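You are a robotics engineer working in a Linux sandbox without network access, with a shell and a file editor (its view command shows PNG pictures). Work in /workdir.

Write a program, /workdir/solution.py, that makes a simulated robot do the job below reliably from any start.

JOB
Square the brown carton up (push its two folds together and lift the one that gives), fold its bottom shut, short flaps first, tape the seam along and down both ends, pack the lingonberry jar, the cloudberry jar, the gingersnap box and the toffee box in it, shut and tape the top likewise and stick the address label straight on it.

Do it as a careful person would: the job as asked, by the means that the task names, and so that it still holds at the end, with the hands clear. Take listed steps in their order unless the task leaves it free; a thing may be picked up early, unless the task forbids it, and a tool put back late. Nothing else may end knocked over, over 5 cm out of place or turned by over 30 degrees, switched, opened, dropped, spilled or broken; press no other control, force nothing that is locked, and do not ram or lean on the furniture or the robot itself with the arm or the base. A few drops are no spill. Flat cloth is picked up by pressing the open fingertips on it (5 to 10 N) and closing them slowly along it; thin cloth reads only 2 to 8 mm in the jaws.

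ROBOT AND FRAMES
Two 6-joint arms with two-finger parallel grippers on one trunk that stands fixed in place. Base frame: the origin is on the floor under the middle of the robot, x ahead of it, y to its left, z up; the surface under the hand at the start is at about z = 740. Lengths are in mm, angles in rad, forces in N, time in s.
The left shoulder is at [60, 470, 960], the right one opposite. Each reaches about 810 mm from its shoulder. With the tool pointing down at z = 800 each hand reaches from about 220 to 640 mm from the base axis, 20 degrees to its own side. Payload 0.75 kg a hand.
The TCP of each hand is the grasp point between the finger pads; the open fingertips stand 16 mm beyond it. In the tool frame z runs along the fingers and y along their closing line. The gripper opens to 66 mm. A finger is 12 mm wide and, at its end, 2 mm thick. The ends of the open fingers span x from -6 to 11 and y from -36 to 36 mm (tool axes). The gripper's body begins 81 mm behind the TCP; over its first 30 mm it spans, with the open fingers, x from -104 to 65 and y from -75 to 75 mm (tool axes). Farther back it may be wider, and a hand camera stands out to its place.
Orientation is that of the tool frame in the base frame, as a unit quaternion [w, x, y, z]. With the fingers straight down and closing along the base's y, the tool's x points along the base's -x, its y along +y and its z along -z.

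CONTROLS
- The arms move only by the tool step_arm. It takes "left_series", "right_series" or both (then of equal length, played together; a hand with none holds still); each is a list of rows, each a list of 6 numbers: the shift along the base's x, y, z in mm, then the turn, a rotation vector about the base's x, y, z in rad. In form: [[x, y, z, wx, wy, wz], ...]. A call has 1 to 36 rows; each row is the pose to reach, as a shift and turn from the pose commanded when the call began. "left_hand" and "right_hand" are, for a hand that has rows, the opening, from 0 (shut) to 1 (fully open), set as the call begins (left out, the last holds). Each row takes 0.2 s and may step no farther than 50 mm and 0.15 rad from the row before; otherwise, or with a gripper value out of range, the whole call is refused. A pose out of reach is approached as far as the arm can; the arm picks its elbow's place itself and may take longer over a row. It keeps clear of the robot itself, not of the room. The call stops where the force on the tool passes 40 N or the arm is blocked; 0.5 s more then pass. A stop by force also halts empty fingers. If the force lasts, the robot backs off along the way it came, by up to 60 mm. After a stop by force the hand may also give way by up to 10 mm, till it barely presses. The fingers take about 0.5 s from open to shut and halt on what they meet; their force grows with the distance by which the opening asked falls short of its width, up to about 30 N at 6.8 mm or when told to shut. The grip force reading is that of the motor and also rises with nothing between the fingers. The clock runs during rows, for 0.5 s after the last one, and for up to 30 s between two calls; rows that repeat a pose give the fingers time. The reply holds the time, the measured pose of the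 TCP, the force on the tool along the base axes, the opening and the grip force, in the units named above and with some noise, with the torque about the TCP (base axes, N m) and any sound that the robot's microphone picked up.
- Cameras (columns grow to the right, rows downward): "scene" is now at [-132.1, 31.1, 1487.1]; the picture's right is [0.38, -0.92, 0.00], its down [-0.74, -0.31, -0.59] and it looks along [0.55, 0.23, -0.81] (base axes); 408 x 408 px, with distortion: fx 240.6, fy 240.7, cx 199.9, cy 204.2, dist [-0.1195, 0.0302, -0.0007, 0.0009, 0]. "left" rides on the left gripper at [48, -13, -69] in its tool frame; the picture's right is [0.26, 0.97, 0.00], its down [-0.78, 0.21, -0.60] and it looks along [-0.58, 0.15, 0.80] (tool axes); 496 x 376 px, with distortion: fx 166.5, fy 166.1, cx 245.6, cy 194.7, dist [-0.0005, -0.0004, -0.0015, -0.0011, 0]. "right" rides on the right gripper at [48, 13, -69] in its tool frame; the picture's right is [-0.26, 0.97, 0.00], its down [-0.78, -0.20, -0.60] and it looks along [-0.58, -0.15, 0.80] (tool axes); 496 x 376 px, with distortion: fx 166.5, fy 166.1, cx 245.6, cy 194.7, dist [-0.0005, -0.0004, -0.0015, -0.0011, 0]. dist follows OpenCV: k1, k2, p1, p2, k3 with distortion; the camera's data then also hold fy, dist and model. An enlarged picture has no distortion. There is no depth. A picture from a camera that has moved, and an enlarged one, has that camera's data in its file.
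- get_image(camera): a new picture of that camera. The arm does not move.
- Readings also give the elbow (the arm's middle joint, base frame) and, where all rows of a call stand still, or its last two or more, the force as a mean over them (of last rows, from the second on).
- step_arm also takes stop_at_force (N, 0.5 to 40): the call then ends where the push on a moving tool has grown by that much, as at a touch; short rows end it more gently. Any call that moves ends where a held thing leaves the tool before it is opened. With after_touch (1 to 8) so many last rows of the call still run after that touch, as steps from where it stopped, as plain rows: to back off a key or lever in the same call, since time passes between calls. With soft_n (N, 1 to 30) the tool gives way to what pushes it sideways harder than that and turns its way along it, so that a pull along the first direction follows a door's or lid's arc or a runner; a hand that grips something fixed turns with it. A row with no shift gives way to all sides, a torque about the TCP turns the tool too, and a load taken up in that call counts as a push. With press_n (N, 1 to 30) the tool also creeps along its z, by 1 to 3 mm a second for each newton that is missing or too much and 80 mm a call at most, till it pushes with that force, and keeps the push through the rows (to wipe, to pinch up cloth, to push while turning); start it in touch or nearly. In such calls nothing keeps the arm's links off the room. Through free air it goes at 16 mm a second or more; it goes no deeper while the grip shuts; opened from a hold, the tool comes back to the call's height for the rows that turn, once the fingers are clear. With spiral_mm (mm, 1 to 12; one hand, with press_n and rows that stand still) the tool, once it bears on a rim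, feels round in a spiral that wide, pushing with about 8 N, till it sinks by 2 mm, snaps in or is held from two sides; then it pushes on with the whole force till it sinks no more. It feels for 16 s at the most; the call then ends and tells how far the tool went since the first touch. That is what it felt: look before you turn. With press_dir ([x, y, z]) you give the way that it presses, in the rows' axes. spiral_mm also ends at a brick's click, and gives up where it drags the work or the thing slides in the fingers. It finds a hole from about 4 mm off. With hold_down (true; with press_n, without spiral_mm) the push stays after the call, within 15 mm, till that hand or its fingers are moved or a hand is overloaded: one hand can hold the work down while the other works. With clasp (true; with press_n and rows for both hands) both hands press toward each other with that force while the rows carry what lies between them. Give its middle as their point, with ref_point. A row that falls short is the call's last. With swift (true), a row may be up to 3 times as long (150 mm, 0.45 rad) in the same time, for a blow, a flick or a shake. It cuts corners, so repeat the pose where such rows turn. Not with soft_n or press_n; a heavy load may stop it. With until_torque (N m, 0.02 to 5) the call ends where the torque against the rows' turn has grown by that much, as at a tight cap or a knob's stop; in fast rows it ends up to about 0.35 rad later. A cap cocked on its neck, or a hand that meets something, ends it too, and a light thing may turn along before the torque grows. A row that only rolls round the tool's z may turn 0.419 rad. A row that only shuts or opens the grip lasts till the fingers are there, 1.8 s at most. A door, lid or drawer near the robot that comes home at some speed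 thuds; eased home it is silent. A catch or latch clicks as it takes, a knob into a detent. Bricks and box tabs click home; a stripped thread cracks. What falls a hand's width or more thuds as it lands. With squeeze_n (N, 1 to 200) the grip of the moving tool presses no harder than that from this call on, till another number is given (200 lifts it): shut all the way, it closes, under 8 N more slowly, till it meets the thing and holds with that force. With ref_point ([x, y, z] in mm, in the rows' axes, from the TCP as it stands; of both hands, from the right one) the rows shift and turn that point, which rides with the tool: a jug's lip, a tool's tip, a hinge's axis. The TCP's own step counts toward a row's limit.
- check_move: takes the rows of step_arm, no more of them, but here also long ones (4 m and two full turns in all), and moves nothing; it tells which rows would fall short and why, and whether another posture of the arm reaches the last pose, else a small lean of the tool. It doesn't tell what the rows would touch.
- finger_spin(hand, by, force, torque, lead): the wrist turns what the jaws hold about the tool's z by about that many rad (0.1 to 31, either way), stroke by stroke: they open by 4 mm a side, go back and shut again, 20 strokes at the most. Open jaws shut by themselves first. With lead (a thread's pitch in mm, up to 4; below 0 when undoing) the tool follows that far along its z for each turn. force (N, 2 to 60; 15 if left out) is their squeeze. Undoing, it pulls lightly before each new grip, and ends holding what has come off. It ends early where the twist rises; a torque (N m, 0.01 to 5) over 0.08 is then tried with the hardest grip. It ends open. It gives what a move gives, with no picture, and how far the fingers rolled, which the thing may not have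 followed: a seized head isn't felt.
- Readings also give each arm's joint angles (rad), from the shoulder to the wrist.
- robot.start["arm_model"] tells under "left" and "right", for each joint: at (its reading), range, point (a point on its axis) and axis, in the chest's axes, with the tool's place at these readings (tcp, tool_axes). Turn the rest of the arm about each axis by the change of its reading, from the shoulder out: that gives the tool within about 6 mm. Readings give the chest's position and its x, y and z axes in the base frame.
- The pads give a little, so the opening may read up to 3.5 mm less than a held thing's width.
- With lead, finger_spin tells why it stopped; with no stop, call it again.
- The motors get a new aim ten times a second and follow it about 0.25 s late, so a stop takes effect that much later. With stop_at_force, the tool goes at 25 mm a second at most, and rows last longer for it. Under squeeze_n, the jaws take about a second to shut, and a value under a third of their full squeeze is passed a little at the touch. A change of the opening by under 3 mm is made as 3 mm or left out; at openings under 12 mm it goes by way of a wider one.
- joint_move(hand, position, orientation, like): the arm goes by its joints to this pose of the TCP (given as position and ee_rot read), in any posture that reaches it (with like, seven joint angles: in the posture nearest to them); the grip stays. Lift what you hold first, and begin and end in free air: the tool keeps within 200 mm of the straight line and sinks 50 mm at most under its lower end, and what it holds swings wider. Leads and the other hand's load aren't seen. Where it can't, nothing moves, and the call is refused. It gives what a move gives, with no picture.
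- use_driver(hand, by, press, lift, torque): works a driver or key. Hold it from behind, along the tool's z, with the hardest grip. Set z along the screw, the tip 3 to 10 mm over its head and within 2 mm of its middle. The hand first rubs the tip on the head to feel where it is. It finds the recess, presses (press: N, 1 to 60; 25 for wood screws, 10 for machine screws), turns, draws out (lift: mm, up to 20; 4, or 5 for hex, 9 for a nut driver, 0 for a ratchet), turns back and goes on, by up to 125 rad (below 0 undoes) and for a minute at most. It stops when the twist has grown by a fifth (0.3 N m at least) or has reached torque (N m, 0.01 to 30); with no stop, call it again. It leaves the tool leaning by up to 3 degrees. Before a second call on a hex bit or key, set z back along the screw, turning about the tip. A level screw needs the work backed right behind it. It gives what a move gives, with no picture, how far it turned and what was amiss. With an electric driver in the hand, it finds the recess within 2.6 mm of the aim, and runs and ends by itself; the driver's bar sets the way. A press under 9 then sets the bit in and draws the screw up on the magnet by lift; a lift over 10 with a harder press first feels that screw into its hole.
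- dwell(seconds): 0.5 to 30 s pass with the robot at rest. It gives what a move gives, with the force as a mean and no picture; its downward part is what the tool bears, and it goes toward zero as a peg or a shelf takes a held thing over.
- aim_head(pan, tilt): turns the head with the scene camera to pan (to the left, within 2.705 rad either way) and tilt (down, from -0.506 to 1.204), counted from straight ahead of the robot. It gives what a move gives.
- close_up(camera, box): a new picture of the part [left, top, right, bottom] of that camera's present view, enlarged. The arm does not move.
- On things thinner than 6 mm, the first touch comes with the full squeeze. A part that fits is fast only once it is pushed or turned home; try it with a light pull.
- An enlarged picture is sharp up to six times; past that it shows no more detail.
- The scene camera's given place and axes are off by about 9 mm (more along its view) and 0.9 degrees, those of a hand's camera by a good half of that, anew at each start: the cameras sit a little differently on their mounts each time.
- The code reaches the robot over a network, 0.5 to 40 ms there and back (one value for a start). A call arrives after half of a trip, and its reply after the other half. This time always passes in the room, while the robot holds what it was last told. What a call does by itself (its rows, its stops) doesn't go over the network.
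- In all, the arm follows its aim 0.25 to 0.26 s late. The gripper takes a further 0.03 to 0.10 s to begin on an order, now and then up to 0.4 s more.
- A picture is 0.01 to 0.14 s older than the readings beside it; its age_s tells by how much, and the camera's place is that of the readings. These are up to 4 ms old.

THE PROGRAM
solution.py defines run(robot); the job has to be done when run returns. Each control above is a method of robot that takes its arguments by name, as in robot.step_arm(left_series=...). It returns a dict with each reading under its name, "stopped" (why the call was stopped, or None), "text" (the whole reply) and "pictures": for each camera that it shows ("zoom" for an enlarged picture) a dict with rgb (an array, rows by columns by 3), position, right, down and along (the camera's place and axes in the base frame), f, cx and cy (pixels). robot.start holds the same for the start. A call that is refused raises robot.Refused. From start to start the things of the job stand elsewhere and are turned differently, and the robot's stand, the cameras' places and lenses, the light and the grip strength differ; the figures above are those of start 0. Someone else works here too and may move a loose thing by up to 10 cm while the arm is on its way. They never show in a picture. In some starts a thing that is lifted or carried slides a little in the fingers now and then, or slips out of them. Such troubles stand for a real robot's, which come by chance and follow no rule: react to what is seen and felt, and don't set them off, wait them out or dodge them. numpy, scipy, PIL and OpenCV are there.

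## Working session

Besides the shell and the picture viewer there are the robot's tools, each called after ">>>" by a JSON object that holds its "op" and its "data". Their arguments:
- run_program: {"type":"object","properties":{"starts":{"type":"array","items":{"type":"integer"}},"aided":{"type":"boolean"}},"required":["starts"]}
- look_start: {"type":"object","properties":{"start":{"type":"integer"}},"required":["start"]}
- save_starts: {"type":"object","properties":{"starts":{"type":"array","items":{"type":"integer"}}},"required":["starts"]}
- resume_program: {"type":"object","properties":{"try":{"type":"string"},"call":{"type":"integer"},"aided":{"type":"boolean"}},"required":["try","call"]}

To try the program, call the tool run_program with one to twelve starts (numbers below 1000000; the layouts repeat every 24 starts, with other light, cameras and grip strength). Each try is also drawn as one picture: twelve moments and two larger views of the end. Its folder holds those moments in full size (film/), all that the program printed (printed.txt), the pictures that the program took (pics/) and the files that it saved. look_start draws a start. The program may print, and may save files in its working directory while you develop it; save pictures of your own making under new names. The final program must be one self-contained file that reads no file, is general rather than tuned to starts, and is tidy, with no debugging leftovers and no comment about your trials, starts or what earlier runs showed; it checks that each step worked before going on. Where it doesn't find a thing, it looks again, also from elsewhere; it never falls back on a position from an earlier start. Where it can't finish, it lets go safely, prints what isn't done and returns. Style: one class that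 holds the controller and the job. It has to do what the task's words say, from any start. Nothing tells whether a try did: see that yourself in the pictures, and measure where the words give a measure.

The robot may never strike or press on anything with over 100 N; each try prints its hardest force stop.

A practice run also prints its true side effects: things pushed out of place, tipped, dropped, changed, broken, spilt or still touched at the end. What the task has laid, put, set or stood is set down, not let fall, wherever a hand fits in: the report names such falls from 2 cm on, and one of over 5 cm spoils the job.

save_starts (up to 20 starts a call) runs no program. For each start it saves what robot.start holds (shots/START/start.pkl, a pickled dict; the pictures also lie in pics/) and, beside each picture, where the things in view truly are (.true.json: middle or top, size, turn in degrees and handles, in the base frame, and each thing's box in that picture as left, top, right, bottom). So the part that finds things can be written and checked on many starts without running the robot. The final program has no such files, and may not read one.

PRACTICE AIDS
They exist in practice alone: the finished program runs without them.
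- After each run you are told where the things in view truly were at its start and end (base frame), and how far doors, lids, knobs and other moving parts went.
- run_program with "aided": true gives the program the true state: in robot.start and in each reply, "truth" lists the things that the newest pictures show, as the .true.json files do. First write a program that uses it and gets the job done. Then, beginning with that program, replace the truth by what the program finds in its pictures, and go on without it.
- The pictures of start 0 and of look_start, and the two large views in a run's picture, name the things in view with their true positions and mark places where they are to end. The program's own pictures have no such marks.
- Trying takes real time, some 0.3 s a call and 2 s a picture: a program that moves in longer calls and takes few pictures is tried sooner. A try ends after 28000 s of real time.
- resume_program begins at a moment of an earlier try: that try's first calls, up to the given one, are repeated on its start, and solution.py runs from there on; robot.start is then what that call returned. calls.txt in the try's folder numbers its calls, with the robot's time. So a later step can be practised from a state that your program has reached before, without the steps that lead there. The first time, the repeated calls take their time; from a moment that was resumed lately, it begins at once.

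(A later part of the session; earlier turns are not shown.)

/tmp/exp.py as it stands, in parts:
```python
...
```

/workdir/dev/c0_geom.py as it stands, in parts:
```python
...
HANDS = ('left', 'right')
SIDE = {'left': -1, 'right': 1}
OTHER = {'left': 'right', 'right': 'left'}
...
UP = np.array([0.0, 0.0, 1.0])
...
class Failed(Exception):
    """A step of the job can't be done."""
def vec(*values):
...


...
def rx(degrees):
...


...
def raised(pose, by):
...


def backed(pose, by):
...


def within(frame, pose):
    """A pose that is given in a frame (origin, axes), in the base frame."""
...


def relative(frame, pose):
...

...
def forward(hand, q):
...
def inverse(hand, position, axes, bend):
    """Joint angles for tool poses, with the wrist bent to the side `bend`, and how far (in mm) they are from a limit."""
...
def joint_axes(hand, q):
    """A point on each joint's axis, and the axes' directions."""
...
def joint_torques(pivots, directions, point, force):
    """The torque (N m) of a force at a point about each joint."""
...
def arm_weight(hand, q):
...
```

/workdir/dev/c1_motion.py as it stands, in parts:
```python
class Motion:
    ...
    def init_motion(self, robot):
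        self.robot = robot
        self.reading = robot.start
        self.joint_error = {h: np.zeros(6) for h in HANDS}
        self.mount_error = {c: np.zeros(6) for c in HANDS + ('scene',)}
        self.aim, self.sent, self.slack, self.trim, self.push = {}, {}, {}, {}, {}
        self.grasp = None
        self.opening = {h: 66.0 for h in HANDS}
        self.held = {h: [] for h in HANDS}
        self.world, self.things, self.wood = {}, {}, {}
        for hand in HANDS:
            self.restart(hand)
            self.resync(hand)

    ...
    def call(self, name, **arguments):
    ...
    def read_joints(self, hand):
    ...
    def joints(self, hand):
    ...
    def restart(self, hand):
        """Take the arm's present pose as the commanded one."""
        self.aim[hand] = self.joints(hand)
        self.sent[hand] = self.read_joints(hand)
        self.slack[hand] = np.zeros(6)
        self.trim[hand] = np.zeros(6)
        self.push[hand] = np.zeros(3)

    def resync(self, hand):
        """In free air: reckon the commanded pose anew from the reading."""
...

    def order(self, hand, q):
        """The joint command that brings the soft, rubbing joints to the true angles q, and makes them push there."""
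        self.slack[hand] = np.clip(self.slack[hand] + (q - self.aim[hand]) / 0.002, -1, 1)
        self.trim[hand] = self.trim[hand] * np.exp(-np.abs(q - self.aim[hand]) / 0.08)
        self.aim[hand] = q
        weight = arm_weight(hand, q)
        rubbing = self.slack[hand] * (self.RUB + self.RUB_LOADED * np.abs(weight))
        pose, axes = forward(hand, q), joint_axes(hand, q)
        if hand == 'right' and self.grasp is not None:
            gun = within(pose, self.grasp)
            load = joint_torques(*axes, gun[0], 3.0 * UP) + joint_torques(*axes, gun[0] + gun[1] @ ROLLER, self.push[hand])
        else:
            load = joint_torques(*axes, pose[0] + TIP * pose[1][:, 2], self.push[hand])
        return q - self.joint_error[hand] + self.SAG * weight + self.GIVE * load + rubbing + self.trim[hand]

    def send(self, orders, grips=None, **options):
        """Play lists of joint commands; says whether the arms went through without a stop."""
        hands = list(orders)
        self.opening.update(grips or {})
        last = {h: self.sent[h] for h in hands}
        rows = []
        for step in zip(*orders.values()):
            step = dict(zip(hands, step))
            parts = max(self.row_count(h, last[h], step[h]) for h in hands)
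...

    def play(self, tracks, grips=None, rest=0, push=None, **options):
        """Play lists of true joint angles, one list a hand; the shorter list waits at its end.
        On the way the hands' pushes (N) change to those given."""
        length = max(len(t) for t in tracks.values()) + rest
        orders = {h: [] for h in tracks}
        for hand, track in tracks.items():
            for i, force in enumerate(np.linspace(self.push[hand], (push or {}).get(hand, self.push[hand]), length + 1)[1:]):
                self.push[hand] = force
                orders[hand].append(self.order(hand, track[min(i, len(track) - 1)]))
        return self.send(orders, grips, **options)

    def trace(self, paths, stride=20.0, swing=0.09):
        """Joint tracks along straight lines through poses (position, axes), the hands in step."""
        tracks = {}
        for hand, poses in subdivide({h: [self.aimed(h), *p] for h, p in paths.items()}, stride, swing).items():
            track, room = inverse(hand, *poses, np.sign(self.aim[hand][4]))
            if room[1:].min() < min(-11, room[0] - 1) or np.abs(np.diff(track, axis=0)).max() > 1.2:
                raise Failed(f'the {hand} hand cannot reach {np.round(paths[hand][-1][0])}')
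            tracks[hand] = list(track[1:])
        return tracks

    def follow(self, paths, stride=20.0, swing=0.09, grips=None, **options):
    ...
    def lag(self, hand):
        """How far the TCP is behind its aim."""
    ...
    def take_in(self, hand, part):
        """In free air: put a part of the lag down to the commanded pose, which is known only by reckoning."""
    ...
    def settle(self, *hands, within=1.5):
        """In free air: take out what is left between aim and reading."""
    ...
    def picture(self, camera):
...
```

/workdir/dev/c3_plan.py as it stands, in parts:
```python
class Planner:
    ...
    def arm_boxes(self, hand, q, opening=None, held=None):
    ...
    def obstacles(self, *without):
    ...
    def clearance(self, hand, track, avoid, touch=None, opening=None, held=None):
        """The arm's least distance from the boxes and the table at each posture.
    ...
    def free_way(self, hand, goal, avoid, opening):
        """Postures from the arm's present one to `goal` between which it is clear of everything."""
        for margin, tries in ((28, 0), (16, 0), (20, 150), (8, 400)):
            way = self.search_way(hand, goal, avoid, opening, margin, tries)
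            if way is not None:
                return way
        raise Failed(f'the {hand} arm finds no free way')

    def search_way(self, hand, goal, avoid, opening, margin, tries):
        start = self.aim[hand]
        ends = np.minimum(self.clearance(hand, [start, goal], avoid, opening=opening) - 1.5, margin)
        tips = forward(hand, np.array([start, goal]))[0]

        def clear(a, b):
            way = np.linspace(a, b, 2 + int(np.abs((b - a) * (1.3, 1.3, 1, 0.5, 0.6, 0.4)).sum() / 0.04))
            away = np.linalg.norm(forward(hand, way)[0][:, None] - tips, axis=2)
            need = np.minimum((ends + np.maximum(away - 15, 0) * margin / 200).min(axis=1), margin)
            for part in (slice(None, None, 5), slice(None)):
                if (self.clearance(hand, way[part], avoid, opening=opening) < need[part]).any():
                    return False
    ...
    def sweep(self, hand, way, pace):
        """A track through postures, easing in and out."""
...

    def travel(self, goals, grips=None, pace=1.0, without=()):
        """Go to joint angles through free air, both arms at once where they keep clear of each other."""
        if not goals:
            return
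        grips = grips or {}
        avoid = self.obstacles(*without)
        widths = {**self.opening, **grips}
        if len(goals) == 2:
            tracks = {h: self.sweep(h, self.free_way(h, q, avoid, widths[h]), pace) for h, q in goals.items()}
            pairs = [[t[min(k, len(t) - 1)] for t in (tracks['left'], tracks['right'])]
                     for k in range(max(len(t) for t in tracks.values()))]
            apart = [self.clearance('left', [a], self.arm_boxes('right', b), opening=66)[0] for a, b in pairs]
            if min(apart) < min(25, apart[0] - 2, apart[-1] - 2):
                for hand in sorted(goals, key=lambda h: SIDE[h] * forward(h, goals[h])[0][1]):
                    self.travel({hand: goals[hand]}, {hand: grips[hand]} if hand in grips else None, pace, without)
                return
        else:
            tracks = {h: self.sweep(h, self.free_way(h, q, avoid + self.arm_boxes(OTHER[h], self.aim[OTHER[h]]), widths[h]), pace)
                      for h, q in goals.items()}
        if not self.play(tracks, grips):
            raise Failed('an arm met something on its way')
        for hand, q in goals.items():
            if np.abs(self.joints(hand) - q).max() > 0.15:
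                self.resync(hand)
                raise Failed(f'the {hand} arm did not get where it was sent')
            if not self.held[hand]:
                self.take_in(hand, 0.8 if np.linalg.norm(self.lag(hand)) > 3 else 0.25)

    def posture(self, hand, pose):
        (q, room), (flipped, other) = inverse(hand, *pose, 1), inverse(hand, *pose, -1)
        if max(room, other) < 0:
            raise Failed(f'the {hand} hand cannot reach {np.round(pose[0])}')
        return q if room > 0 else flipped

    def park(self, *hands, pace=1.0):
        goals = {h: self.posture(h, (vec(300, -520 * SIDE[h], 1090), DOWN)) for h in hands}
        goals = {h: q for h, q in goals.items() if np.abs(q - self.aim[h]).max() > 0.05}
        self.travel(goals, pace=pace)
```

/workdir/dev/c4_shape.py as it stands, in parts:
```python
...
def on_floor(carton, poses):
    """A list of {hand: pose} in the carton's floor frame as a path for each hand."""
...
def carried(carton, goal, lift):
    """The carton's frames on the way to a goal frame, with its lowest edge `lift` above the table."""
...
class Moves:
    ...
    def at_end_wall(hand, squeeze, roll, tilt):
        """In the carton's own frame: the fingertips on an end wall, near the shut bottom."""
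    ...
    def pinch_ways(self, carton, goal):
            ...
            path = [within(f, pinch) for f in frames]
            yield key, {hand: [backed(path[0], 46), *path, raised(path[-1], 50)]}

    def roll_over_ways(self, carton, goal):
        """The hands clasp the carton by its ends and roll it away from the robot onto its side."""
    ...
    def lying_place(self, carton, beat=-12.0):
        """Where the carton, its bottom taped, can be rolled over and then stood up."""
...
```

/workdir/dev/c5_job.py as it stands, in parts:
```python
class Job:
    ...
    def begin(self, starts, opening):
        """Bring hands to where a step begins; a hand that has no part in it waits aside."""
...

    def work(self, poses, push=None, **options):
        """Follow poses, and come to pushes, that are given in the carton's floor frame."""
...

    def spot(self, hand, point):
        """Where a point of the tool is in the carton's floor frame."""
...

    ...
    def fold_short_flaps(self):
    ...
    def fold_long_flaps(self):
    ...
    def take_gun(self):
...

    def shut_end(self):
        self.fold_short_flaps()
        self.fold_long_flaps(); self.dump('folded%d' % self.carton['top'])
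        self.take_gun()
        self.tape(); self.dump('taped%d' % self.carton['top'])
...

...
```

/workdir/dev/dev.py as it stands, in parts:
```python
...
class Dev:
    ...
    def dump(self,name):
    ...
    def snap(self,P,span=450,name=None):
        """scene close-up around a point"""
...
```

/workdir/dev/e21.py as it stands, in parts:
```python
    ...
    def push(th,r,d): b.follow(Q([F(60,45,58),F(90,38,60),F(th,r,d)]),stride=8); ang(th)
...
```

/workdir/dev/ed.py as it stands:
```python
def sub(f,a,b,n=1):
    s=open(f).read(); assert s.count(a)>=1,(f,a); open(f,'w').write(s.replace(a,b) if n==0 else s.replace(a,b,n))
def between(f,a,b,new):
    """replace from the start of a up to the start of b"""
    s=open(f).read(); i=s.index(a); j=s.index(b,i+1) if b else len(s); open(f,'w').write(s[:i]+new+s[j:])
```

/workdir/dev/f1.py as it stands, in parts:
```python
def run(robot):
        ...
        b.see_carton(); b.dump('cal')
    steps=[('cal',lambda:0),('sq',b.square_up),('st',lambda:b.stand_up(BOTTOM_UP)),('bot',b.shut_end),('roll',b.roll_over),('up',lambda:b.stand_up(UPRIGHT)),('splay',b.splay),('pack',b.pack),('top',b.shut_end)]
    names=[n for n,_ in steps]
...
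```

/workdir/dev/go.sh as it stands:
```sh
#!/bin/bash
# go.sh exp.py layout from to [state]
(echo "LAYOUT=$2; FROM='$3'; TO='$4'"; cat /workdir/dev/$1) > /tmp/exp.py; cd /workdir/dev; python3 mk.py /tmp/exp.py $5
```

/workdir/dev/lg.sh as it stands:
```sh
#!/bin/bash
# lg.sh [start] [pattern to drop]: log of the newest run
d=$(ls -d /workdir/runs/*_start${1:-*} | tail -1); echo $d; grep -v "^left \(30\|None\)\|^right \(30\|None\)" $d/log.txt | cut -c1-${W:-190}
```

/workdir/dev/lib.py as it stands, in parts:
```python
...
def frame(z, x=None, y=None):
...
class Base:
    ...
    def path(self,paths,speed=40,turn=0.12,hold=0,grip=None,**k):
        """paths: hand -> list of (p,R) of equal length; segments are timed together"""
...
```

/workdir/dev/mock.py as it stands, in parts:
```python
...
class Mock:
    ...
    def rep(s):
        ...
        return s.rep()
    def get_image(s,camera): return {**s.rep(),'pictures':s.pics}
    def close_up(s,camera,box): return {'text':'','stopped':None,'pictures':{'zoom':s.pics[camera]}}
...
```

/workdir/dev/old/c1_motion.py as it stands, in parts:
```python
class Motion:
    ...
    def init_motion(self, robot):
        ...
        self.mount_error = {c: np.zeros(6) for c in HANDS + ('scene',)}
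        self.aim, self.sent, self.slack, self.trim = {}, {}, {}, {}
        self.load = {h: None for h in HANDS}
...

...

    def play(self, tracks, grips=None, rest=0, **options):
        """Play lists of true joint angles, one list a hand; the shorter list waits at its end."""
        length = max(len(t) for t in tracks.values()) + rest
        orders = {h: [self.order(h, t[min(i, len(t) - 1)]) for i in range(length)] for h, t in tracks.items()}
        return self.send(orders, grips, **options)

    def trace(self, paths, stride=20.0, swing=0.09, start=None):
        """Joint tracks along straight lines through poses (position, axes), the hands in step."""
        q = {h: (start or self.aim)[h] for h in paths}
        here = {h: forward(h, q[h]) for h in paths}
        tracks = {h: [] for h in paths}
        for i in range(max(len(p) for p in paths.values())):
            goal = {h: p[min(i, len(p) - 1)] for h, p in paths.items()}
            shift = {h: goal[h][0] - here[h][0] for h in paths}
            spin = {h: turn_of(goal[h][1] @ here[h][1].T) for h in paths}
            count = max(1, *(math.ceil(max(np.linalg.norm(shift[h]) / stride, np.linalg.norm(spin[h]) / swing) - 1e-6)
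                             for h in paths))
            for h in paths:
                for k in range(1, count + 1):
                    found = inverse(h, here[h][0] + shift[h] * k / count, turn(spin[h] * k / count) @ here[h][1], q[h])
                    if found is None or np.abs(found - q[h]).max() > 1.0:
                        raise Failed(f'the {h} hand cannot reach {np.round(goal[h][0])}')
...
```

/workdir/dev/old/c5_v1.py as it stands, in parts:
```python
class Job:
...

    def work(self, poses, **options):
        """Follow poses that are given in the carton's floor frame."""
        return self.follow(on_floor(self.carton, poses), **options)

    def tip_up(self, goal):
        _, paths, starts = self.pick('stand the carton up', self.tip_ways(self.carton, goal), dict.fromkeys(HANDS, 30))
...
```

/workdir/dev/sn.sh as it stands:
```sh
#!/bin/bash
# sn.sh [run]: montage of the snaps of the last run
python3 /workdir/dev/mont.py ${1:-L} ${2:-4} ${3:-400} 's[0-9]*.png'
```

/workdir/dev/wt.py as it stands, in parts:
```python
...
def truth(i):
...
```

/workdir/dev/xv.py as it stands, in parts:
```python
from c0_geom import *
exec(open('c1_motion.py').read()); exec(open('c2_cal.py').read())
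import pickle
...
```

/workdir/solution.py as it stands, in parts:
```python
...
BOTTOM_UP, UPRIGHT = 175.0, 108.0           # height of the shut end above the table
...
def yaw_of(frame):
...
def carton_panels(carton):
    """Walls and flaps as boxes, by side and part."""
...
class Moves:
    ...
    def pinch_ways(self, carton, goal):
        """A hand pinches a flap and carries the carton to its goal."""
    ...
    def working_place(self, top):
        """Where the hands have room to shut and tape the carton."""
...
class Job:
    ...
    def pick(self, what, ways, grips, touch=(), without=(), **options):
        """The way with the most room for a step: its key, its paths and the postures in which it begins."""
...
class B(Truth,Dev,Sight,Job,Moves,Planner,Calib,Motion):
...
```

```bash
cd /workdir/dev; cat > /tmp/e.py <<'EOF'
from ed import *
# motion: no push feed-forward, short rows, wrist flips by joint_move
sub('c1_motion.py',"self.aim, self.sent, self.slack, self.trim, self.push = {}, {}, {}, {}, {}","self.aim, self.sent, self.slack, self.trim = {}, {}, {}, {}")
sub('c1_motion.py',"        self.push[hand] = np.zeros(3)\n","")
between('c1_motion.py',"    def order(self","    def send(self",'''    def order(self, hand, q):
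        """The joint command that brings the soft, rubbing joints to the true angles q."""
        self.slack[hand] = np.clip(self.slack[hand] + (q - self.aim[hand]) / 0.002, -1, 1)
        self.trim[hand] = self.trim[hand] * np.exp(-np.abs(q - self.aim[hand]) / 0.08)
        self.aim[hand] = q
        weight = arm_weight(hand, q)
        order = q - self.joint_error[hand] + self.SAG * weight + self.trim[hand]
        if hand == 'right' and self.grasp is not None:
            order = order + self.GIVE * joint_torques(*joint_axes(hand, q), within(forward(hand, q), self.grasp)[0], 3.0 * UP)
        return order + self.slack[hand] * (self.RUB + self.RUB_LOADED * np.abs(weight))

''')
sub('c1_motion.py','''            short = [h for h in hands if re.search(rf'{h} hand out of reach.*row {count}\\b', self.reading['text'])]
            for h in short:
                self.resync(h)
            if short:
                return False
''','''            if any(f'{h} hand out of reach' in self.reading['text'] and np.abs(self.sent[h] - self.read_joints(h)).max() > 0.1 for h in hands):
                for h in hands:
                    self.resync(h)
                return False
''')
between('c1_motion.py',"    def play(self","    def trace(self",'''    def play(self, tracks, grips=None, rest=0, **options):
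        """Play lists of true joint angles, one list a hand; the shorter list waits at its end."""
        length = max(len(t) for t in tracks.values()) + rest
        return self.send({h: [self.order(h, t[min(i, len(t) - 1)]) for i in range(length)] for h, t in tracks.items()}, grips, **options)

    def leap(self, hand, q):
        """Go by the joints, which is the only sure way through the straight wrist."""
        order = self.order(hand, q)
        position, axes = forward(hand, order)
        try:
            stopped = self.call('joint_move', hand=hand, position=position.tolist(), like=np.insert(order, 2, 0).tolist(),
                                orientation=np.roll(Rotation.from_matrix(axes).as_quat(), 1).tolist())['stopped']
        except self.robot.Refused:
            stopped = True
        self.sent[hand] = order
        if stopped or np.abs(self.joints(hand) - q).max() > 0.15:
            self.resync(hand)
            return False
        return True

''')
between('c3_plan.py',"    def travel(self","    def posture(self",'''    def travel(self, goals, grips=None, pace=1.0, without=()):
        """Go to joint angles through free air, both arms at once where they keep clear of each other."""
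        grips, avoid = grips or {}, self.obstacles(*without)
        widths = {**self.opening, **grips}
        if len(goals) == 2:
            tracks = {h: self.sweep(h, self.free_way(h, q, avoid, widths[h]), pace) for h, q in goals.items()}
            pairs = [[t[min(k, len(t) - 1)] for t in (tracks['left'], tracks['right'])]
                     for k in range(max(len(t) for t in tracks.values()))]
            apart = [self.clearance('left', [a], self.arm_boxes('right', b), opening=66)[0] for a, b in pairs]
            bent = all(np.abs(np.array(t)[:, 4]).min() > 0.1 for t in tracks.values())
            if bent and min(apart) >= min(25, apart[0] - 2, apart[-1] - 2) and self.play(tracks, grips):
                return self.arrive(*goals)
        for hand in sorted(goals, key=lambda h: SIDE[h] * forward(h, goals[h])[0][1], reverse=True):
            others = avoid + self.arm_boxes(OTHER[hand], self.aim[OTHER[hand]])
            for _ in range(3):
                track = self.sweep(hand, self.free_way(hand, goals[hand], others, widths[hand]), pace)
                if self.swing(hand, track, {hand: grips[hand]} if hand in grips else None):
                    break
                self.resync(hand)
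            else:
                raise Failed(f'the {hand} arm does not get through')
            self.arrive(hand)

    def swing(self, hand, track, grips):
        for straight, part in itertools.groupby(track[:-1], key=lambda q: abs(q[4]) < 0.22):
            part = list(part)
            after = track[[q is part[-1] for q in track].index(True) + 1]
            if straight and after[4] * self.aim[hand][4] < 0:
                if not self.leap(hand, after):
                    return False
            elif after is not track[-1]:
                if not self.play({hand: part}, grips):
                    return False
            else:
                return self.play({hand: part + [after]}, grips)
        return self.play({hand: track[-1:]}, grips)

    def arrive(self, *hands):
        for hand in hands:
            if not self.held[hand]:
                self.take_in(hand, 0.8 if np.linalg.norm(self.lag(hand)) > 3 else 0.25)

''')
between('c5_job.py',"    def work(self","    def spot(self",'''    def work(self, poses, **options):
        """Follow poses that are given in the carton's floor frame."""
        return self.follow(on_floor(self.carton, poses), **options)

''')
sub('mock.py',"    def get_image(s","""    def joint_move(s,hand,position,orientation,like): s.q[hand]=np.delete(np.array(like),2); s.t+=2; return s.rep()
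    def get_image(s""")
sub('f1.py',"('bot',b.shut_end),","('bot',b.fold_flaps),('tape',b.tape_end),")
sub('f1.py',"('top',b.shut_end)]","('top',b.fold_flaps),('tape2',b.tape_end)]")
sub('c5_job.py','''    def shut_end(self):
        self.fold_short_flaps()
        self.fold_long_flaps(); self.dump('folded%d' % self.carton['top'])
        self.take_gun()''','''    def fold_flaps(self):
        self.fold_short_flaps()
        self.fold_long_flaps()

    def tape_end(self):
        self.take_gun()''')
EOF
python3 /tmp/e.py; cp ../runs/066_start125/folded175.pkl f125.pkl; grep -n "sorted(goals" old/*.py | head -3; ./go.sh f1.py 8 tape up f125.pkl; OMP_NUM_THREADS=1 python3 mock.py 5 v | tail -30; ls /workdir/shots
```

```text
0
1
10
11
12
13
14
15
16
17
18
19
2
20
21
22
23
3
4
5
6
7
8
9Traceback (most recent call last):
  File "/tmp/e.py", line 1, in <module>
    from ed import *
ModuleNotFoundError: No module named 'ed'
Traceback (most recent call last):
  File "/workdir/dev/mock.py", line 49, in <module>
    with contextlib.redirect_stdout(o): g['run'](m)
                                        ~~~~~~~~^^^
  File "/workdir/solution.py", line 1977, in run
    if type(robot).__name__=='Mock': return f(robot)
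                                            ~^^^^^^^
  File "/workdir/solution.py", line 2005, in run
    for n,f in steps[names.index(FROM):names.index(TO)+1]:
                     ~~~~~~~~~~~^^^^^^
ValueError: 'tape' is not in list
```

```bash
cd /workdir/dev; sed -i 's/\[0\]\[1\], reverse=True):/[0][1]):/' /tmp/e.py; cat > e.sh <<'EOF'
#!/bin/bash
cd /workdir/dev; (echo "from ed import *"; cat) | python3 -
EOF
chmod +x e.sh; ./e.sh < /tmp/e.py; ./go.sh f1.py 8 tape up f125.pkl; OMP_NUM_THREADS=1 python3 mock.py 5 v | tail -30
```

```text
, 861.0], np.float64(-59.2), 90) baBF=47 baTF=1 baW=89 frBF=44 frTF=0 leBF=88 leTF=0 leW=90 riBF=96 riTF=0 riW=90
    lag [0. 0. 0.] [0. 0. 0.]
199 rolled 160s ([266.8, -137.1, 861.0], np.float64(-59.2), 90) baBF=47 baTF=1 baW=89 frBF=44 frTF=0 leBF=88 leTF=0 leW=90 riBF=96 riTF=0 riW=90
    lag [0. 0. 0.] [0. 0. 0.]
202 down 161s ([266.8, -137.1, 861.0], np.float64(-59.2), 90) baBF=47 baTF=1 baW=89 frBF=44 frTF=0 leBF=88 leTF=0 leW=90 riBF=96 riTF=0 riW=90
    lag [0. 0. 0.] [0. 0. 0.]
saved roll at call 210
== roll done, cpu 2
working place 16 [ 320. -100.  740.] -55.0
carry the carton 7 13
Traceback (most recent call last):
  File "/workdir/solution.py", line 1373, in carry
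    self.begin(starts, 30)
    ~~~~~~~~~~^^^^^^^^^^^^
  File "/workdir/solution.py", line 1256, in begin
    self.travel(starts, dict.fromkeys(starts, opening))
    ~~~~~~~~~~~^^^^^^^^^^^^^^^^^^^^^^^^^^^^^^^^^^^^^^^^
  File "/workdir/solution.py", line 790, in travel
    track = self.sweep(hand, self.free_way(hand, goals[hand], others, widths[hand]), pace)
                             ~~~~~~~~~~~~~^^^^^^^^^^^^^^^^^^^^^^^^^^^^^^^^^^^^^^^^^
  File "/workdir/solution.py", line 1863, in free_way
    t=time.time(); w=super().free_way(hand,goal,*a)
                     ~~~~~~~~~~~~~~~~^^^^^^^^^^^^^^
  File "/workdir/solution.py", line 720, in free_way
    raise Failed(f'the {hand} arm finds no free way')
<run_path>.Failed: the right arm finds no free way
```

```bash
cd /workdir/dev; cat > ld.py <<'EOF'
"""load(state) -> a controller without a robot"""
import runpy,pickle,types,numpy as np
G=runpy.run_path('/workdir/solution.py'); globals().update({k:v for k,v in G.items() if not k.startswith('__')})
def load(f):
    b=B.__new__(B); b.__dict__.update(pickle.load(open(f,'rb'))); return b
EOF
cat > /tmp/t.py <<'EOF'
from ld import *
b=load('/tmp/mock/roll.pkl')
room,goal=b.working_place(UPRIGHT)
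print(b.carton['floor'][0],yaw_of(b.carton['floor']))
k,paths,st=b.pick('x',b.pinch_ways(b.carton,goal),30)
q=st['right']; print(np.degrees(q), forward('right',q), np.degrees(b.aim['right']))
av=b.obstacles()
print(b.clearance('right',[q],av,opening=30), b.clearance('right',[q],b.obstacles('carton'),opening=30))
for n,x in carton_panels(b.carton).items(): print(n,b.clearance('right',[q],[x],opening=30))
EOF
PYTHONPATH=. python3 /tmp/t.py
```

```text
Traceback (most recent call last):
  File "/tmp/t.py", line 1, in <module>
    from ld import *
  File "/workdir/dev/ld.py", line 3, in <module>
    G=runpy.run_path('/workdir/solution.py'); globals().update({k:v for k,v in G.items() if not k.startswith('__')})
  File "/workdir/solution.py", line 5, in <module>
    import cv2
ModuleNotFoundError: No module named 'cv2'
```

```bash
cd /workdir/dev; echo $PYTHONPATH; cat > py <<'EOF'
#!/bin/bash
# py: runs stdin with the dev folder on the path
cd /workdir/dev; (echo "from ld import *"; cat) | OMP_NUM_THREADS=1 python3 - "$@"
EOF
chmod +x py; ./py < /tmp/t.py
```

```text
[420.  -97.2 740. ] -70.0
x 7 13
[ 48.2  31.6 153.4  -6.9 -94.9 -90.6] (array([ 296.4, -170.3,  885.2]), array([[ 0.8, -0. ,  0.6],
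       [-0.6,  0. ,  0.8],
       [-0. , -1. ,  0. ]])) [-11.8 -21.4 105.9   0.   95.5 -11.8]
[13.3] [16.4]
('near', 'wall') [60.]
('near', 'upper') [60.]
('near', 'lower') [60.]
('right', 'wall') [60.]
('right', 'upper') [49.1]
('right', 'lower') [60.]
('far', 'wall') [60.]
('far', 'upper') [13.3]
('far', 'lower') [60.]
('left', 'wall') [60.]
('left', 'upper') [60.]
('left', 'lower') [60.]
```

```bash
cd /workdir/dev; ./py <<'EOF'
b=load('/tmp/mock/roll.pkl')
room,goal=b.working_place(UPRIGHT)
k,paths,st=b.pick('x',b.pinch_ways(b.carton,goal),30)
q=st['right']; av=b.obstacles()+b.arm_boxes('left',b.aim['left'])
pose=forward('right',q)
for up, back in ((10,0),(25,0),(50, 0), (0,20),(0,40),(0, 60), (60, 60), (130, 0), (130, 90), (220, 40)):
    n,room=inverse('right',*raised(backed(pose,back),up),-1); print(up,back,np.degrees(n),round(room),b.clearance('right',np.linspace(q,n,8),av,opening=30))
EOF
```

```text
x 7 13
10 0 [ 48.2  28.5 154.1  -6.8 -92.6 -90.3] 23 [13.3 11.9 10.4  9.   7.6  6.2  4.8  3.5]
25 0 [ 48.2  23.8 155.   -6.8 -88.8 -89.9] 33 [13.3  9.7  6.1  2.6  0.9  1.   2.1  5.4]
50 0 [ 48.2  15.9 156.   -6.9 -81.9 -89. ] 49 [13.3  6.   0.1  2.1  9.  13.6 19.8 21.3]
0 20 [ 47.3  32.4 157.   -7.8 -99.3 -91.3] 6 [13.3 13.6 13.7 12.5 11.5  9.8  7.4  5.1]
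0 40 [  46.3   33.8  160.5   -9.  -104.1  -92.2] -7 [ 13.3  13.6  11.1   7.1   2.4  -2.2  -6.8 -11.3]
0 60 [  44.8   36.   163.8  -10.8 -109.5  -93.6] -21 [ 13.3  12.    6.7  -0.5  -7.6 -14.5 -20.  -25. ]
60 60 [ 44.8  10.  167.7 -10.2 -87.8 -89.6] 18 [ 13.3   7.3   8.9   1.9  -5.2 -12.5 -18.9 -25. ]
130 0 [ 48.2  -8.1 154.7  -8.2 -56.8 -85.5] 52 [13.3 -1.4 12.  26.2 24.7 25.1 28.5 23.4]
130 90 [ 41.6 -28.4 170.7 -16.8 -53.4 -79.8] 10 [ 13.3   9.2  10.2  -0.5  -8.6 -18.6 -22.5 -14.8]
220 40 [ 46.3 -35.6 152.  -19.1 -27.8 -73. ] 58 [13.3  6.8 30.3 29.9 30.9 27.7 49.1 60. ]
```

```bash
cd /workdir/dev; ./e.sh <<'EOF'
sub('c4_shape.py',"yield key, {hand: [backed(path[0], 46), *path, raised(path[-1], 50)]}","""entry = backed((path[0][0] + 20 * carton['frame'][1][:, 2], path[0][1]), 32)
            yield key, {hand: [entry, *path, raised(path[-1], 50)]}""")
sub('c3_plan.py',"""        for margin, tries in ((28, 0), (16, 0), (20, 150), (8, 400)):
            way = self.search_way(hand, goal, avoid, opening, margin, tries)""","""        for options in ((28, 1.5, 0), (16, 1.5, 0), (20, 4, 100), (12, 8, 150), (6, 14, 300)):
            way = self.search_way(hand, goal, avoid, opening, *options)""")
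sub('c3_plan.py',"opening, margin, tries):","opening, margin, give, tries):")
sub('c3_plan.py',"""        ends = np.minimum(self.clearance(hand, [start, goal], avoid, opening=opening) - 1.5, margin)
""","""        ends = self.clearance(hand, [start, goal], avoid, opening=opening)
        ends = np.minimum(np.maximum(ends - give, np.minimum(ends - 1.5, 1)), margin)
""")
EOF
./go.sh f1.py 8 tape up f125.pkl; python3 mock.py 5 v | tail -5;  ./go.sh f1.py 8 tape roll f125.pkl
```

```text
working place 16 [ 320. -100.  740.] -55.0
carry the carton 7 10
saved up at call 223
== up done, cpu 1
 mock ok, 205 s
```

>>> {"op": "resume_program", "data": {"try": "066_start125", "call": 122, "aided": true}}

```text
start 125: the program ran to its end; ended at 395 s after 105 calls; force stops 2, the hardest at 50 N; side effects: none; picture: runs/067_start125/film.png
truly, at the start (base frame, mm): brown carton middle [440.0, -160.0, 742.0], turned -99.0 degrees; lingonberry jar middle [428.0, 331.0, 781.0], turned -86.0 degrees; brown carton inside top [396.0, -153.0, 813.0], turned -99.0 degrees; cloudberry jar middle [435.0, 221.0, 781.0], turned -86.0 degrees; gingersnap box middle [342.0, 325.0, 768.0], turned -86.0 degrees; toffee box middle [349.0, 215.0, 765.0], turned -86.0 degrees; address label middle [534.0, 130.0, 815.0], turned -90.0 degrees; brown carton left bottom flap middle [363.0, -117.0, 748.0], turned to 0.0 degrees (shut 90.0, open 0.0); brown carton front bottom flap middle [355.0, -147.0, 742.0], turned to 0.0 degrees (shut 90.0, open 0.0); brown carton left wall middle [445.0, -130.0, 748.0], turned to 2.0 degrees (shut 90.0, open 0.0); preserve board middle [390.0, 273.0, 744.0], turned -86.0 degrees; brown carton left top flap middle [526.0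, -142.0, 748.0], turned to 0.0 degrees (shut 90.0, open 0.0); brown carton back bottom flap middle [334.0, -285.0, 751.0], turned to 0.0 degrees (shut 90.0, open 0.0); brown carton front top flap middle [526.0, -173.0, 742.0], turned to 0.0 degrees (shut 90.0, open 0.0); brown carton back wall middle [419.0, -298.0, 751.0], turned to 178.0 degrees (shut 90.0, open 0.0); label feeder middle [560.0, 130.0, 777.0], turned -90.0 degrees
truly, at the end (base frame, mm): brown carton middle [454.0, -47.0, 885.0], turned -87.0 degrees; lingonberry jar middle [428.0, 331.0, 781.0], turned -86.0 degrees; cloudberry jar middle [435.0, 221.0, 781.0], turned -86.0 degrees; gingersnap box middle [342.0, 325.0, 768.0], turned -86.0 degrees; toffee box middle [349.0, 215.0, 765.0], turned -86.0 degrees; address label middle [534.0, 130.0, 815.0], turned -90.0 degrees; blue tape gun middle [428.0, -503.0, 769.0], turned 7.0 degrees; preserve board middle [390.0, 273.0, 744.0], turned -86.0 degrees
truly, parts that move: brown carton left bottom flap turns from 90 (shut) to 0 (open) degrees: 0 at the start, 0 to 148.6 on the way, 89.9 at the end; brown carton front bottom flap turns from 90 (shut) to 0 (open) degrees: 0 at the start, -1.5 to 90.3 on the way, 90.3 at the end; brown carton left wall turns from 90 (shut) to 0 (open) degrees: 2 at the start, 2 to 135.1 on the way, 90.4 at the end; brown carton left top flap turns from 90 (shut) to 0 (open) degrees: 0 at the start, 0 to 0 on the way, 0 at the end; brown carton back bottom flap turns from 90 (shut) to 0 (open) degrees: 0 at the start, -1.5 to 90.4 on the way, 90.3 at the end; brown carton front top flap turns from 90 (shut) to 0 (open) degrees: 0 at the start, -0.2 to 0.8 on the way, 0.8 at the end; brown carton back wall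 turns from 90 (shut) to 0 (open) degrees: 178 at the start, 45 to 178 on the way, 89.6 at the end; brown carton back top flap turns from 90 (shut) to 0 (open) degrees: 0 at the start, 0 to 1.7 on the way, 1.1 at the end
END
```

```bash
cd /workdir/dev; W=230 ./lg.sh 125 | tail -n +3; ./sn.sh L 4 400
```

```text
take the tape gun (0, -1) 19
tape the right end (-45, (-12, 0, 0, 45)) 27
139 237s carton [329.8 -98.2] -59 tilt 90 lean 90.5 [84.7 96.  87.  89.5]
140  grasp: roller [188.4  36.3  -6.5] turn [-0.  -1.2  0.8] q [  5.  10. 141. -29. -65.  58.] w 21.7
   stick 0 0.2 
   stick -3 2.4 
   stick -6 5.7 
  >> 145 heard: rip
   stick -9 8.2 heard: rip
146 stuck aim [105.5  -3.4 140.2] read [113.7   1.3 139.5] true [114.    1.7 138.9] phi -44 side -1 | cart [0. 0.] -59 90 [89.1 90.3]
148 wall aim [103.4  -4.4 170.8] read [111.9  -1.7 166.8] true [114.4  -1.1 164.6] phi -42 side -1 | cart [0. 0.] -59 90 [89.4 90.3]
   stick 0 2.1 
   stick -3 3.0 
   stick -6 5.1 
  >> 154 heard: rip
   stick -9 8.3 heard: rip
155 top aim [ 90.   -5.1 178. ] read [ 87.5   1.6 186.3] true [ 88.    1.9 186.5] phi -15 side -1 | cart [ 0.1 -0. ] -59 90 [90.3 90.3]
  >> 156 heard: rip
  >> 157 heard: rip
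158 way aim [ 25.   -6.9 176. ] read [ 24.9   0.5 185.7] true [ 25.1   0.1 185.5] phi -5 side -1 | cart [ 0.1 -0. ] -59 90 [90.3 90.3]
  >> 161 heard: rip, rip
  >> 162 heard: rip, rip
  >> 163 heard: rip
164 way aim [-97.7  -6.1 176. ] read [-96.   -1.2 185.6] true [-96.8  -2.7 185.1] phi 16 side -1 | cart [ 0.1 -0. ] -59 90 [90.3 90.2]
166 273s carton [329.9 -98.3] -59 tilt 90 lean 90.4 [90.3 95.9 90.2 90. ]
last end 34.2528383364892 65 (10, 35, -30, 55)
169 hover aim [-126.5   -0.   134.2] read [-127.8    0.7  136.2] true [-130.4    1.1  134.7] phi 65 side -0 | cart [0. 0.] -59 90 [90.3 90.2]
saved held175 at call 171
   stick 0 0.4 
   stick -3 1.0 
   stick -6 1.8 
   stick -9 3.8 
   stick -12 6.0 
   stick -15 8.4 
  >> 179 heard: rip
   stick -18 10.3 heard: rip
180 stuck aim [-96.5   0.8 134.2] read [-106.8    0.1  134.7] true [-112.5   -4.8  130.1] phi 63 side -0 | cart [ 3.5 -1.8] -58 90 [90.3 90.4]
182 down aim [-94.5   0.7 122.2] read [-105.6    0.2  123.6] true [-113.3   -7.1  116.9] phi 61 side 0 | cart [ 3.5 -1.8] -58 90 [90.3 90.4]
  >> 186 heard: snap
187 up aim [-130.5    0.6  272.2] read [-131.5    2.7  271.7] true [-139.7   -4.8  265.4] phi 63 side 0 | cart [ 2.2 -0.2] -59 90 [90.3 90.4]
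saved taped175 at call 187
188  grasp: roller [183.7  45.3 -14.2] turn [0.  1.3 2.4] q [  95.   37.   61.   86.  -65. -147.] w 22.0
put the tape gun back (0, -1) 21
193  grasp: roller [181.6  36.  -10.7] turn [0.  1.3 0.8] q [-33.  21. 108.  42.  95. 127.] w 21.7
200 gun [421.2, -506.6, 769.0] 6.4 0
202 348s carton [ 330.9 -100.3] -59 tilt 90 lean 90.4 [90.3 95.9 90.4 90.6]
saved tape at call 202
== tape done, cpu 4
turn the carton over {'left': (30, 24), 'right': (90, 24)} 11
212 clasp 368s ([278.9, -133.2, 862.0], np.float64(-61.6), 90) baBF=90 baW=89 frBF=90 frTF=0 leBF=90 leTF=0 leW=90 riBF=95 riW=90
    lag [ 3.2 -2.8  7.3] [-9.6  6.6 -1.6]
215 rolled 376s ([452.4, -91.9, 885.0], np.float64(-78.6), 180) baBF=90 baW=89 frBF=90 frTF=0 leBF=90 leTF=0 leW=90 riTF=0 riW=90
    lag [  3.1   6.2 -30.5] [ -7.2   0.5 -23.3]
STOP 216 stopped in row 4 (left hand): the force on the tool passed its limit at 40 N (the readings
218 down 377s ([454.4, -92.9, 885.0], np.float64(-78.6), 180) baBF=90 baW=89 frBF=90 frTF=0 leBF=90 leTF=0 leW=90 riTF=0 riW=90
    lag [0. 0. 0.] [0. 0. 0.]
227 395s carton [451.8 -50.9] -88 tilt 180 lean 90.4 [ 1.1 -0.   0.8  0. ]
saved roll at call 227
== roll done, cpu 3
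END
(1600, 800) 7
```

```bash
cd /workdir/dev; cat mont.py | tail -8; python3 tr.py 125 lr 210 226
```

```text
ims=[i.resize((size,int(i.height*size/i.width)),Image.LANCZOS) for i in ims]
rows=(len(ims)+cols-1)//cols
hs=[max(i.height for i in ims[r*cols:(r+1)*cols]) for r in range(rows)]
W=Image.new('RGB',(size*min(cols,len(ims)),sum(hs)))
for k,(i,f) in enumerate(zip(ims,fs)):
    ImageDraw.Draw(i).text((3,3),f.split('/')[-1][:-4],fill=(0,255,0))
    W.paste(i,(size*(k%cols),sum(hs[:k//cols])))
W.save('/workdir/pics/m.png'); print(W.size,len(ims))
210 [-100.6  -49.3  137.4] lag [4.1 1.3 7.6] F [-23   4   5] [107.4 -42.7 146.5] lag [-10.9  -5.3  -1.5] F [ 15   6 -10] 
213 [-39.8 112.6 162.8] lag [ -3.7   6.1 -31.3] F [-26  -9  22] [150.   86.9 155.1] lag [ -4.2  -6.3 -23.6] F [  0 -13  18] 
216 [-39.3 113.1 164.5] lag [ -4.1   5.6 -43. ] F [0 0 3] [151.6  88.8 156.3] lag [ -5.9  -8.2 -34.8] F [2 2 2] STOP
219 [-70.1 126.3 173.3] lag [ -1.8  -1.9 -11.8] F [10  5 -7] [174.1  77.3 173.5] lag [  0.1  -2.5 -12. ] F [-1 -1 -7] 
220 [-222.4  266.3  241.7] lag [ -1.4   0.8 -11.7] F [ 6  7 -5] [125.2  26.9 175.9] lag [  0.3  -2.9 -14.4] F [ 2  6 -6] 
221 [-403.2  342.3  272.8] lag [ 0.2 -0.8 -1.3] F [ 7 11 -2] [125.2  26.9 175.9] lag [  0.3  -2.9 -14.4] F [ 2  7 -5] 
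222 [-623.3   99.7  333.1] lag [-0.5  0.2  0.9] F [2 9 3] [125.7  27.1 176.8] lag [ -0.2  -3.1 -15.3] F [ 1  4 -5] 
223 [-623.4   98.9  332.5] lag [-0.3  1.   1.5] F [2 8 2] [381.  154.5 371. ] lag [  1.3  -1.2 -12.3] F [ 4 13 -2] 
224 [-623.9   98.7  333. ] lag [0.2 1.1 1. ] F [2 6 2] [496.8  49.1 382.9] lag [-0.4 -0.9 -1.9] F [ 4 12  0] 
225 [-623.8   98.3  332.4] lag [0.  1.5 1.6] F [2 7 1] [ 353.4 -255.8  334. ] lag [ 0.1 -0.1  0. ] F [4 9 4] 
```

View /tmp/m.png

```text
The path /tmp/m.png does not exist. Please provide a valid path.
```

View /workdir/pics/m.png

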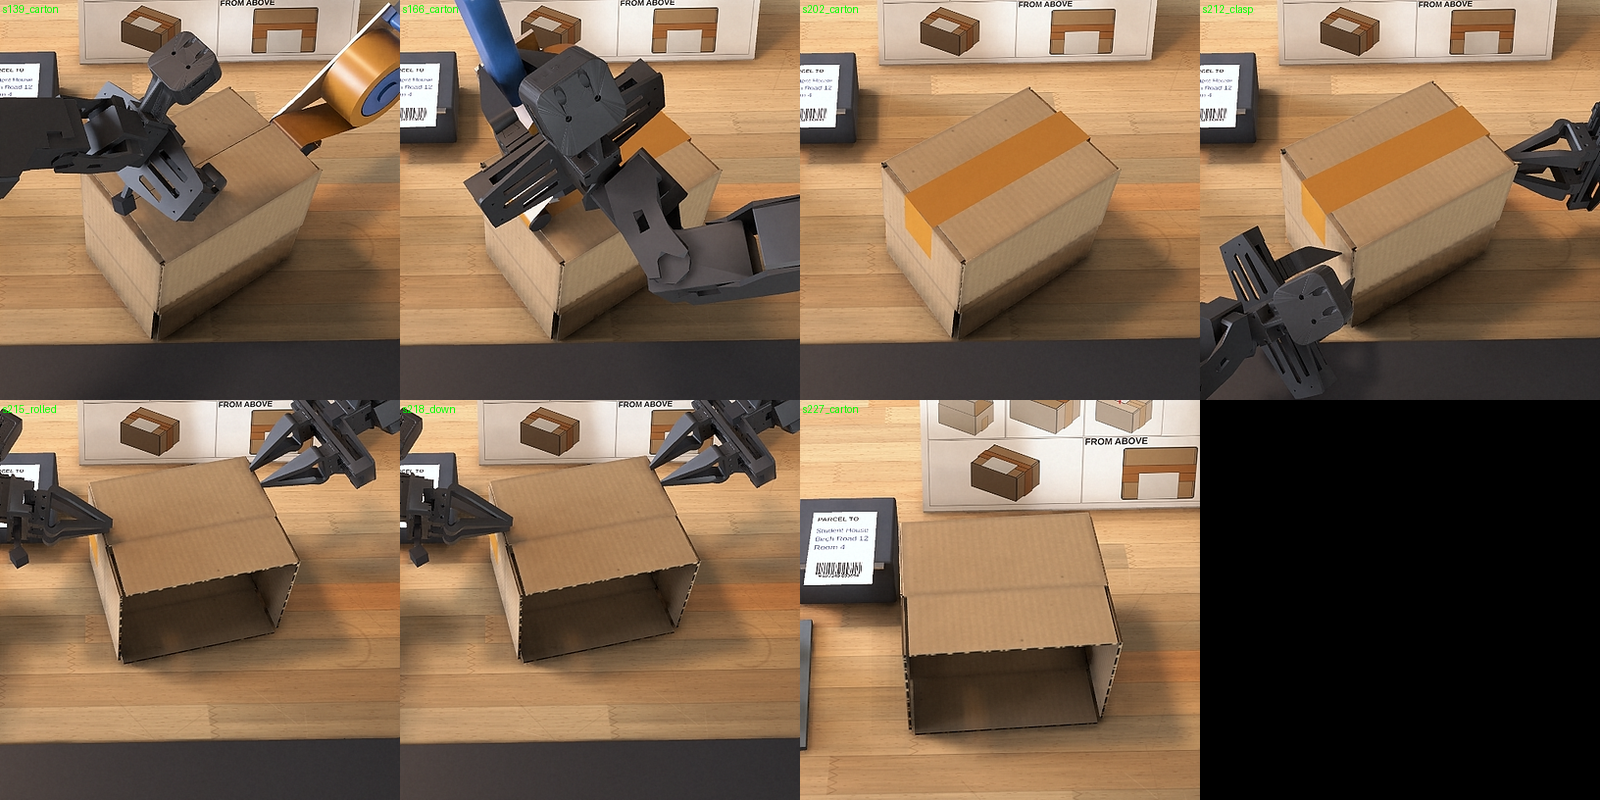

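```bash
cd /workdir/dev; cp ../runs/067_start125/tape.pkl t125.pkl; cat > g1.py <<'EOF'
def run(robot):
    b=B(robot); self=b
    room, goal = self.lying_place(self.carton)
    keys, paths, starts = self.pick('turn the carton over', self.roll_over_ways(self.carton, goal), 26)
    self.begin(starts, 26)
    self.follow({h: p[1:2] for h, p in paths.items()})
    self.settle(*HANDS)
    frames = carried(self.carton, (goal['frame'][0], goal['frame'][1] @ rx(180)), 10)
    clasped = {h: [within(f, self.at_end_wall(h, 7, *keys[h])) for f in frames] for h in HANDS}
    for k in range(len(frames)):
        self.follow({h: p[k:k+1] for h, p in clasped.items()}, stride=8, swing=0.06)
        b.picture('scene'); c=b.truth['carton']
        if k%2==0: b.snap(frames[k][0],450,'r%d'%k)
        print(k,*[relative(frames[k],within(b.pose(h),(vec(0,0,16),np.eye(3))))[0] for h in HANDS],*[np.round(frames[k][1].T@b.reading[h+'_ft_force']) for h in HANDS],c['centre'],c['yaw'],c['tilt'],'plan',within(frames[k],(vec(0,-73.5,0),np.eye(3)))[0],[np.degrees(b.joints(h)[3:]).round() for h in HANDS])
EOF
./go.sh g1.py 8 x x t125.pkl; python3 mock.py 5
```

```text
 mock ok, 30 s
```

>>> {"op": "resume_program", "data": {"try": "067_start125", "call": 202, "aided": true}}

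```text
start 125: the program ran to its end; ended at 383 s after 37 calls; force stops 1, the hardest at 40 N; side effects: parcel is still touched; parcel right is still touched; picture: runs/068_start125/film.png
truly, at the start (base frame, mm): brown carton middle [440.0, -160.0, 742.0], turned -99.0 degrees; lingonberry jar middle [428.0, 331.0, 781.0], turned -86.0 degrees; brown carton inside top [396.0, -153.0, 813.0], turned -99.0 degrees; cloudberry jar middle [435.0, 221.0, 781.0], turned -86.0 degrees; gingersnap box middle [342.0, 325.0, 768.0], turned -86.0 degrees; toffee box middle [349.0, 215.0, 765.0], turned -86.0 degrees; address label middle [534.0, 130.0, 815.0], turned -90.0 degrees; brown carton left bottom flap middle [363.0, -117.0, 748.0], turned to 0.0 degrees (shut 90.0, open 0.0); brown carton front bottom flap middle [355.0, -147.0, 742.0], turned to 0.0 degrees (shut 90.0, open 0.0); brown carton left wall middle [445.0, -130.0, 748.0], turned to 2.0 degrees (shut 90.0, open 0.0); preserve board middle [390.0, 273.0, 744.0], turned -86.0 degrees; brown carton left top flap middle [526.0, -142.0, 748.0], turned to 0.0 degrees (shut 90.0, open 0.0); brown carton back bottom flap middle [334.0, -285.0, 751.0], turned to 0.0 degrees (shut 90.0, open 0.0); brown carton front top flap middle [526.0, -173.0, 742.0], turned to 0.0 degrees (shut 90.0, open 0.0); brown carton back wall middle [419.0, -298.0, 751.0], turned to 178.0 degrees (shut 90.0, open 0.0); label feeder middle [560.0, 130.0, 777.0], turned -90.0 degrees
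truly, at the end (base frame, mm): brown carton middle [466.0, -86.0, 885.0], turned -78.0 degrees; lingonberry jar middle [428.0, 331.0, 781.0], turned -86.0 degrees; cloudberry jar middle [435.0, 221.0, 781.0], turned -86.0 degrees; gingersnap box middle [342.0, 325.0, 768.0], turned -86.0 degrees; toffee box middle [349.0, 215.0, 765.0], turned -86.0 degrees; address label middle [534.0, 130.0, 815.0], turned -90.0 degrees; brown carton right wall middle [487.0, -185.0, 813.0], turned to 90.4 degrees (shut 90.0, open 0.0); brown carton left wall middle [445.0, 14.0, 814.0], turned to 90.4 degrees (shut 90.0, open 0.0); brown carton left top flap middle [364.0, -3.0, 814.0], turned to 0.0 degrees (shut 90.0, open 0.0); brown carton right bottom flap middle [523.0, -141.0, 814.0], turned to 94.3 degrees (shut 90.0, open 0.0); brown carton front top flap middle [381.0, -104.0, 885.0], turned to 0.9 degrees (shut 90.0, open 0.0); brown carton right top flap middle [406.0, -202.0, 814.0], turned to -0.0 degrees (shut 90.0, open 0.0); brown carton front bottom flap middle [515.0, -75.0, 850.0], turned to 90.3 degrees (shut 90.0, open 0.0); brown carton left bottom flap middle [498.0, -11.0, 813.0], turned to 90.0 degrees (shut 90.0, open 0.0); brown carton back wall middle [466.0, -85.0, 742.0], turned to 89.6 degrees (shut 90.0, open 0.0); brown carton back top flap middle [381.0, -103.0, 742.0], turned to 1.0 degrees (shut 90.0, open 0.0)
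truly, parts that move: brown carton left bottom flap turns from 90 (shut) to 0 (open) degrees: 0 at the start, 0 to 90.6 on the way, 90 at the end; brown carton front bottom flap turns from 90 (shut) to 0 (open) degrees: 0 at the start, 0 to 90.3 on the way, 90.3 at the end; brown carton left wall turns from 90 (shut) to 0 (open) degrees: 2 at the start, 2 to 90.5 on the way, 90.4 at the end; brown carton left top flap turns from 90 (shut) to 0 (open) degrees: 0 at the start, 0 to 0 on the way, 0 at the end; brown carton back bottom flap turns from 90 (shut) to 0 (open) degrees: 0 at the start, 0 to 90.4 on the way, 90.3 at the end; brown carton front top flap turns from 90 (shut) to 0 (open) degrees: 0 at the start, 0 to 1 on the way, 0.9 at the end; brown carton back wall turns from 90 (shut) to 0 (open) degrees: 178 at the start, 89.5 to 178 on the way, 89.6 at the end; brown carton right wall turns from 90 (shut) to 0 (open) degrees: 90.5 at the start, 90.4 to 90.5 on the way, 90.4 at the end
END
```

```bash
cd /workdir/dev; W=230 ./lg.sh 125; ./sn.sh L 6 270
```

```text
/workdir/runs/068_start125
turn the carton over {'left': (30, 24), 'right': (90, 24)} 11
0 [-101.5  -48.6   18.5] [107.4 -42.8  24.6] [-23.   5.   5.] [ 15.   6. -11.] [282.0, -131.2, 862.0] -63.6 90 plan [ 268.2 -138.6  861. ] [array([ 58., -43., -65.]), array([-88., -89., -72.])]
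1 [-100.6  -49.    17.5] [108.2 -41.2  23.6] [-15.   0.  -8.] [ 16.   5. -10.] [279.9, -133.2, 871.0] -60.6 90 plan [ 268.2 -138.6  870.5] [array([ 59., -42., -67.]), array([-88., -89., -71.])]
2 [-99.5 -47.9  19.2] [108.6 -42.2  26.2] [-2. -4. -7.] [12. -0. -8.] [294.0, -131.3, 898.0] -62.6 101 plan [ 279.8 -136.8  898.5] [array([ 53., -31., -57.]), array([-89., -85., -54.])]
3 [-98.5 -45.5  20.3] [109.7 -42.6  26.1] [-5.  1. -7.] [12.  1. -8.] [309.0, -128.5, 916.0] -65.6 112 plan [ 294.  -133.8  920.4] [array([ 37., -20., -37.]), array([-91., -82., -36.])]
4 [-98.9 -44.4  21.5] [109.1 -43.7  27.9] [-12.   5.  -7.] [11.  2. -7.] [327.0, -123.6, 928.0] -67.6 123 plan [ 310.7 -129.7  935.4] [array([  1., -14.,   4.]), array([-95., -79., -19.])]
5 [-98.6 -42.7  23. ] [108.7 -43.9  26.2] [-21.  -2.   0.] [ 8. -8. -5.] [344.1, -119.8, 931.0] -69.6 135 plan [ 329.5 -124.8  943. ] [array([-41., -18.,  50.]), array([-99., -78.,  -3.])]
6 [-95.9 -47.4  23.5] [ 98.3 -46.5  25.5] [-11.  -3.  -2.] [-2. -7. -8.] [472.5, -76.1, 894.0] -74.6 164 plan [ 350.3 -119.1  942.8] [array([-59., -28.,  73.]), array([-103.,  -77.,   12.])]
7 [-96.8 -47.6  24.2] [ 96.8 -48.9  25. ] [-9. -4. -4.] [-2. -6. -9.] [448.5, -82.8, 885.0] -76.6 180 plan [ 372.6 -113.   934.8] [array([-66., -39.,  85.]), array([-107.,  -78.,   26.])]
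8 [-96.2 -51.1  24.3] [ 96.9 -49.   24.9] [-11.  -6.  -6.] [ -2.  -4. -11.] [449.5, -82.8, 885.0] -76.6 180 plan [ 396.  -106.7  919.3] [array([-68., -49.,  93.]), array([-110.,  -80.,   40.])]
9 [-92.  -79.3  16.1] [101.4 -67.5  33. ] [-26. -23. -14.] [  3. -15. -10.] [460.4, -88.0, 885.0] -77.6 180 plan [ 420.  -100.3  897. ] [array([-69., -60., 101.]), array([-113.,  -83.,   54.])]
STOP 237 stopped in row 2 (left hand): the force on the tool passed its limit at 40 N (the readings
10 [-90.8 -90.2  18.2] [104.4 -78.1  34.8] [5. 3. 4.] [ 0. -3. -0.] [463.4, -90.0, 885.0] -78.6 180 plan [ 420.  -100.3  887. ] [array([-69., -60., 101.]), array([-112.,  -83.,   53.])]
END
(1620, 270) 6
```

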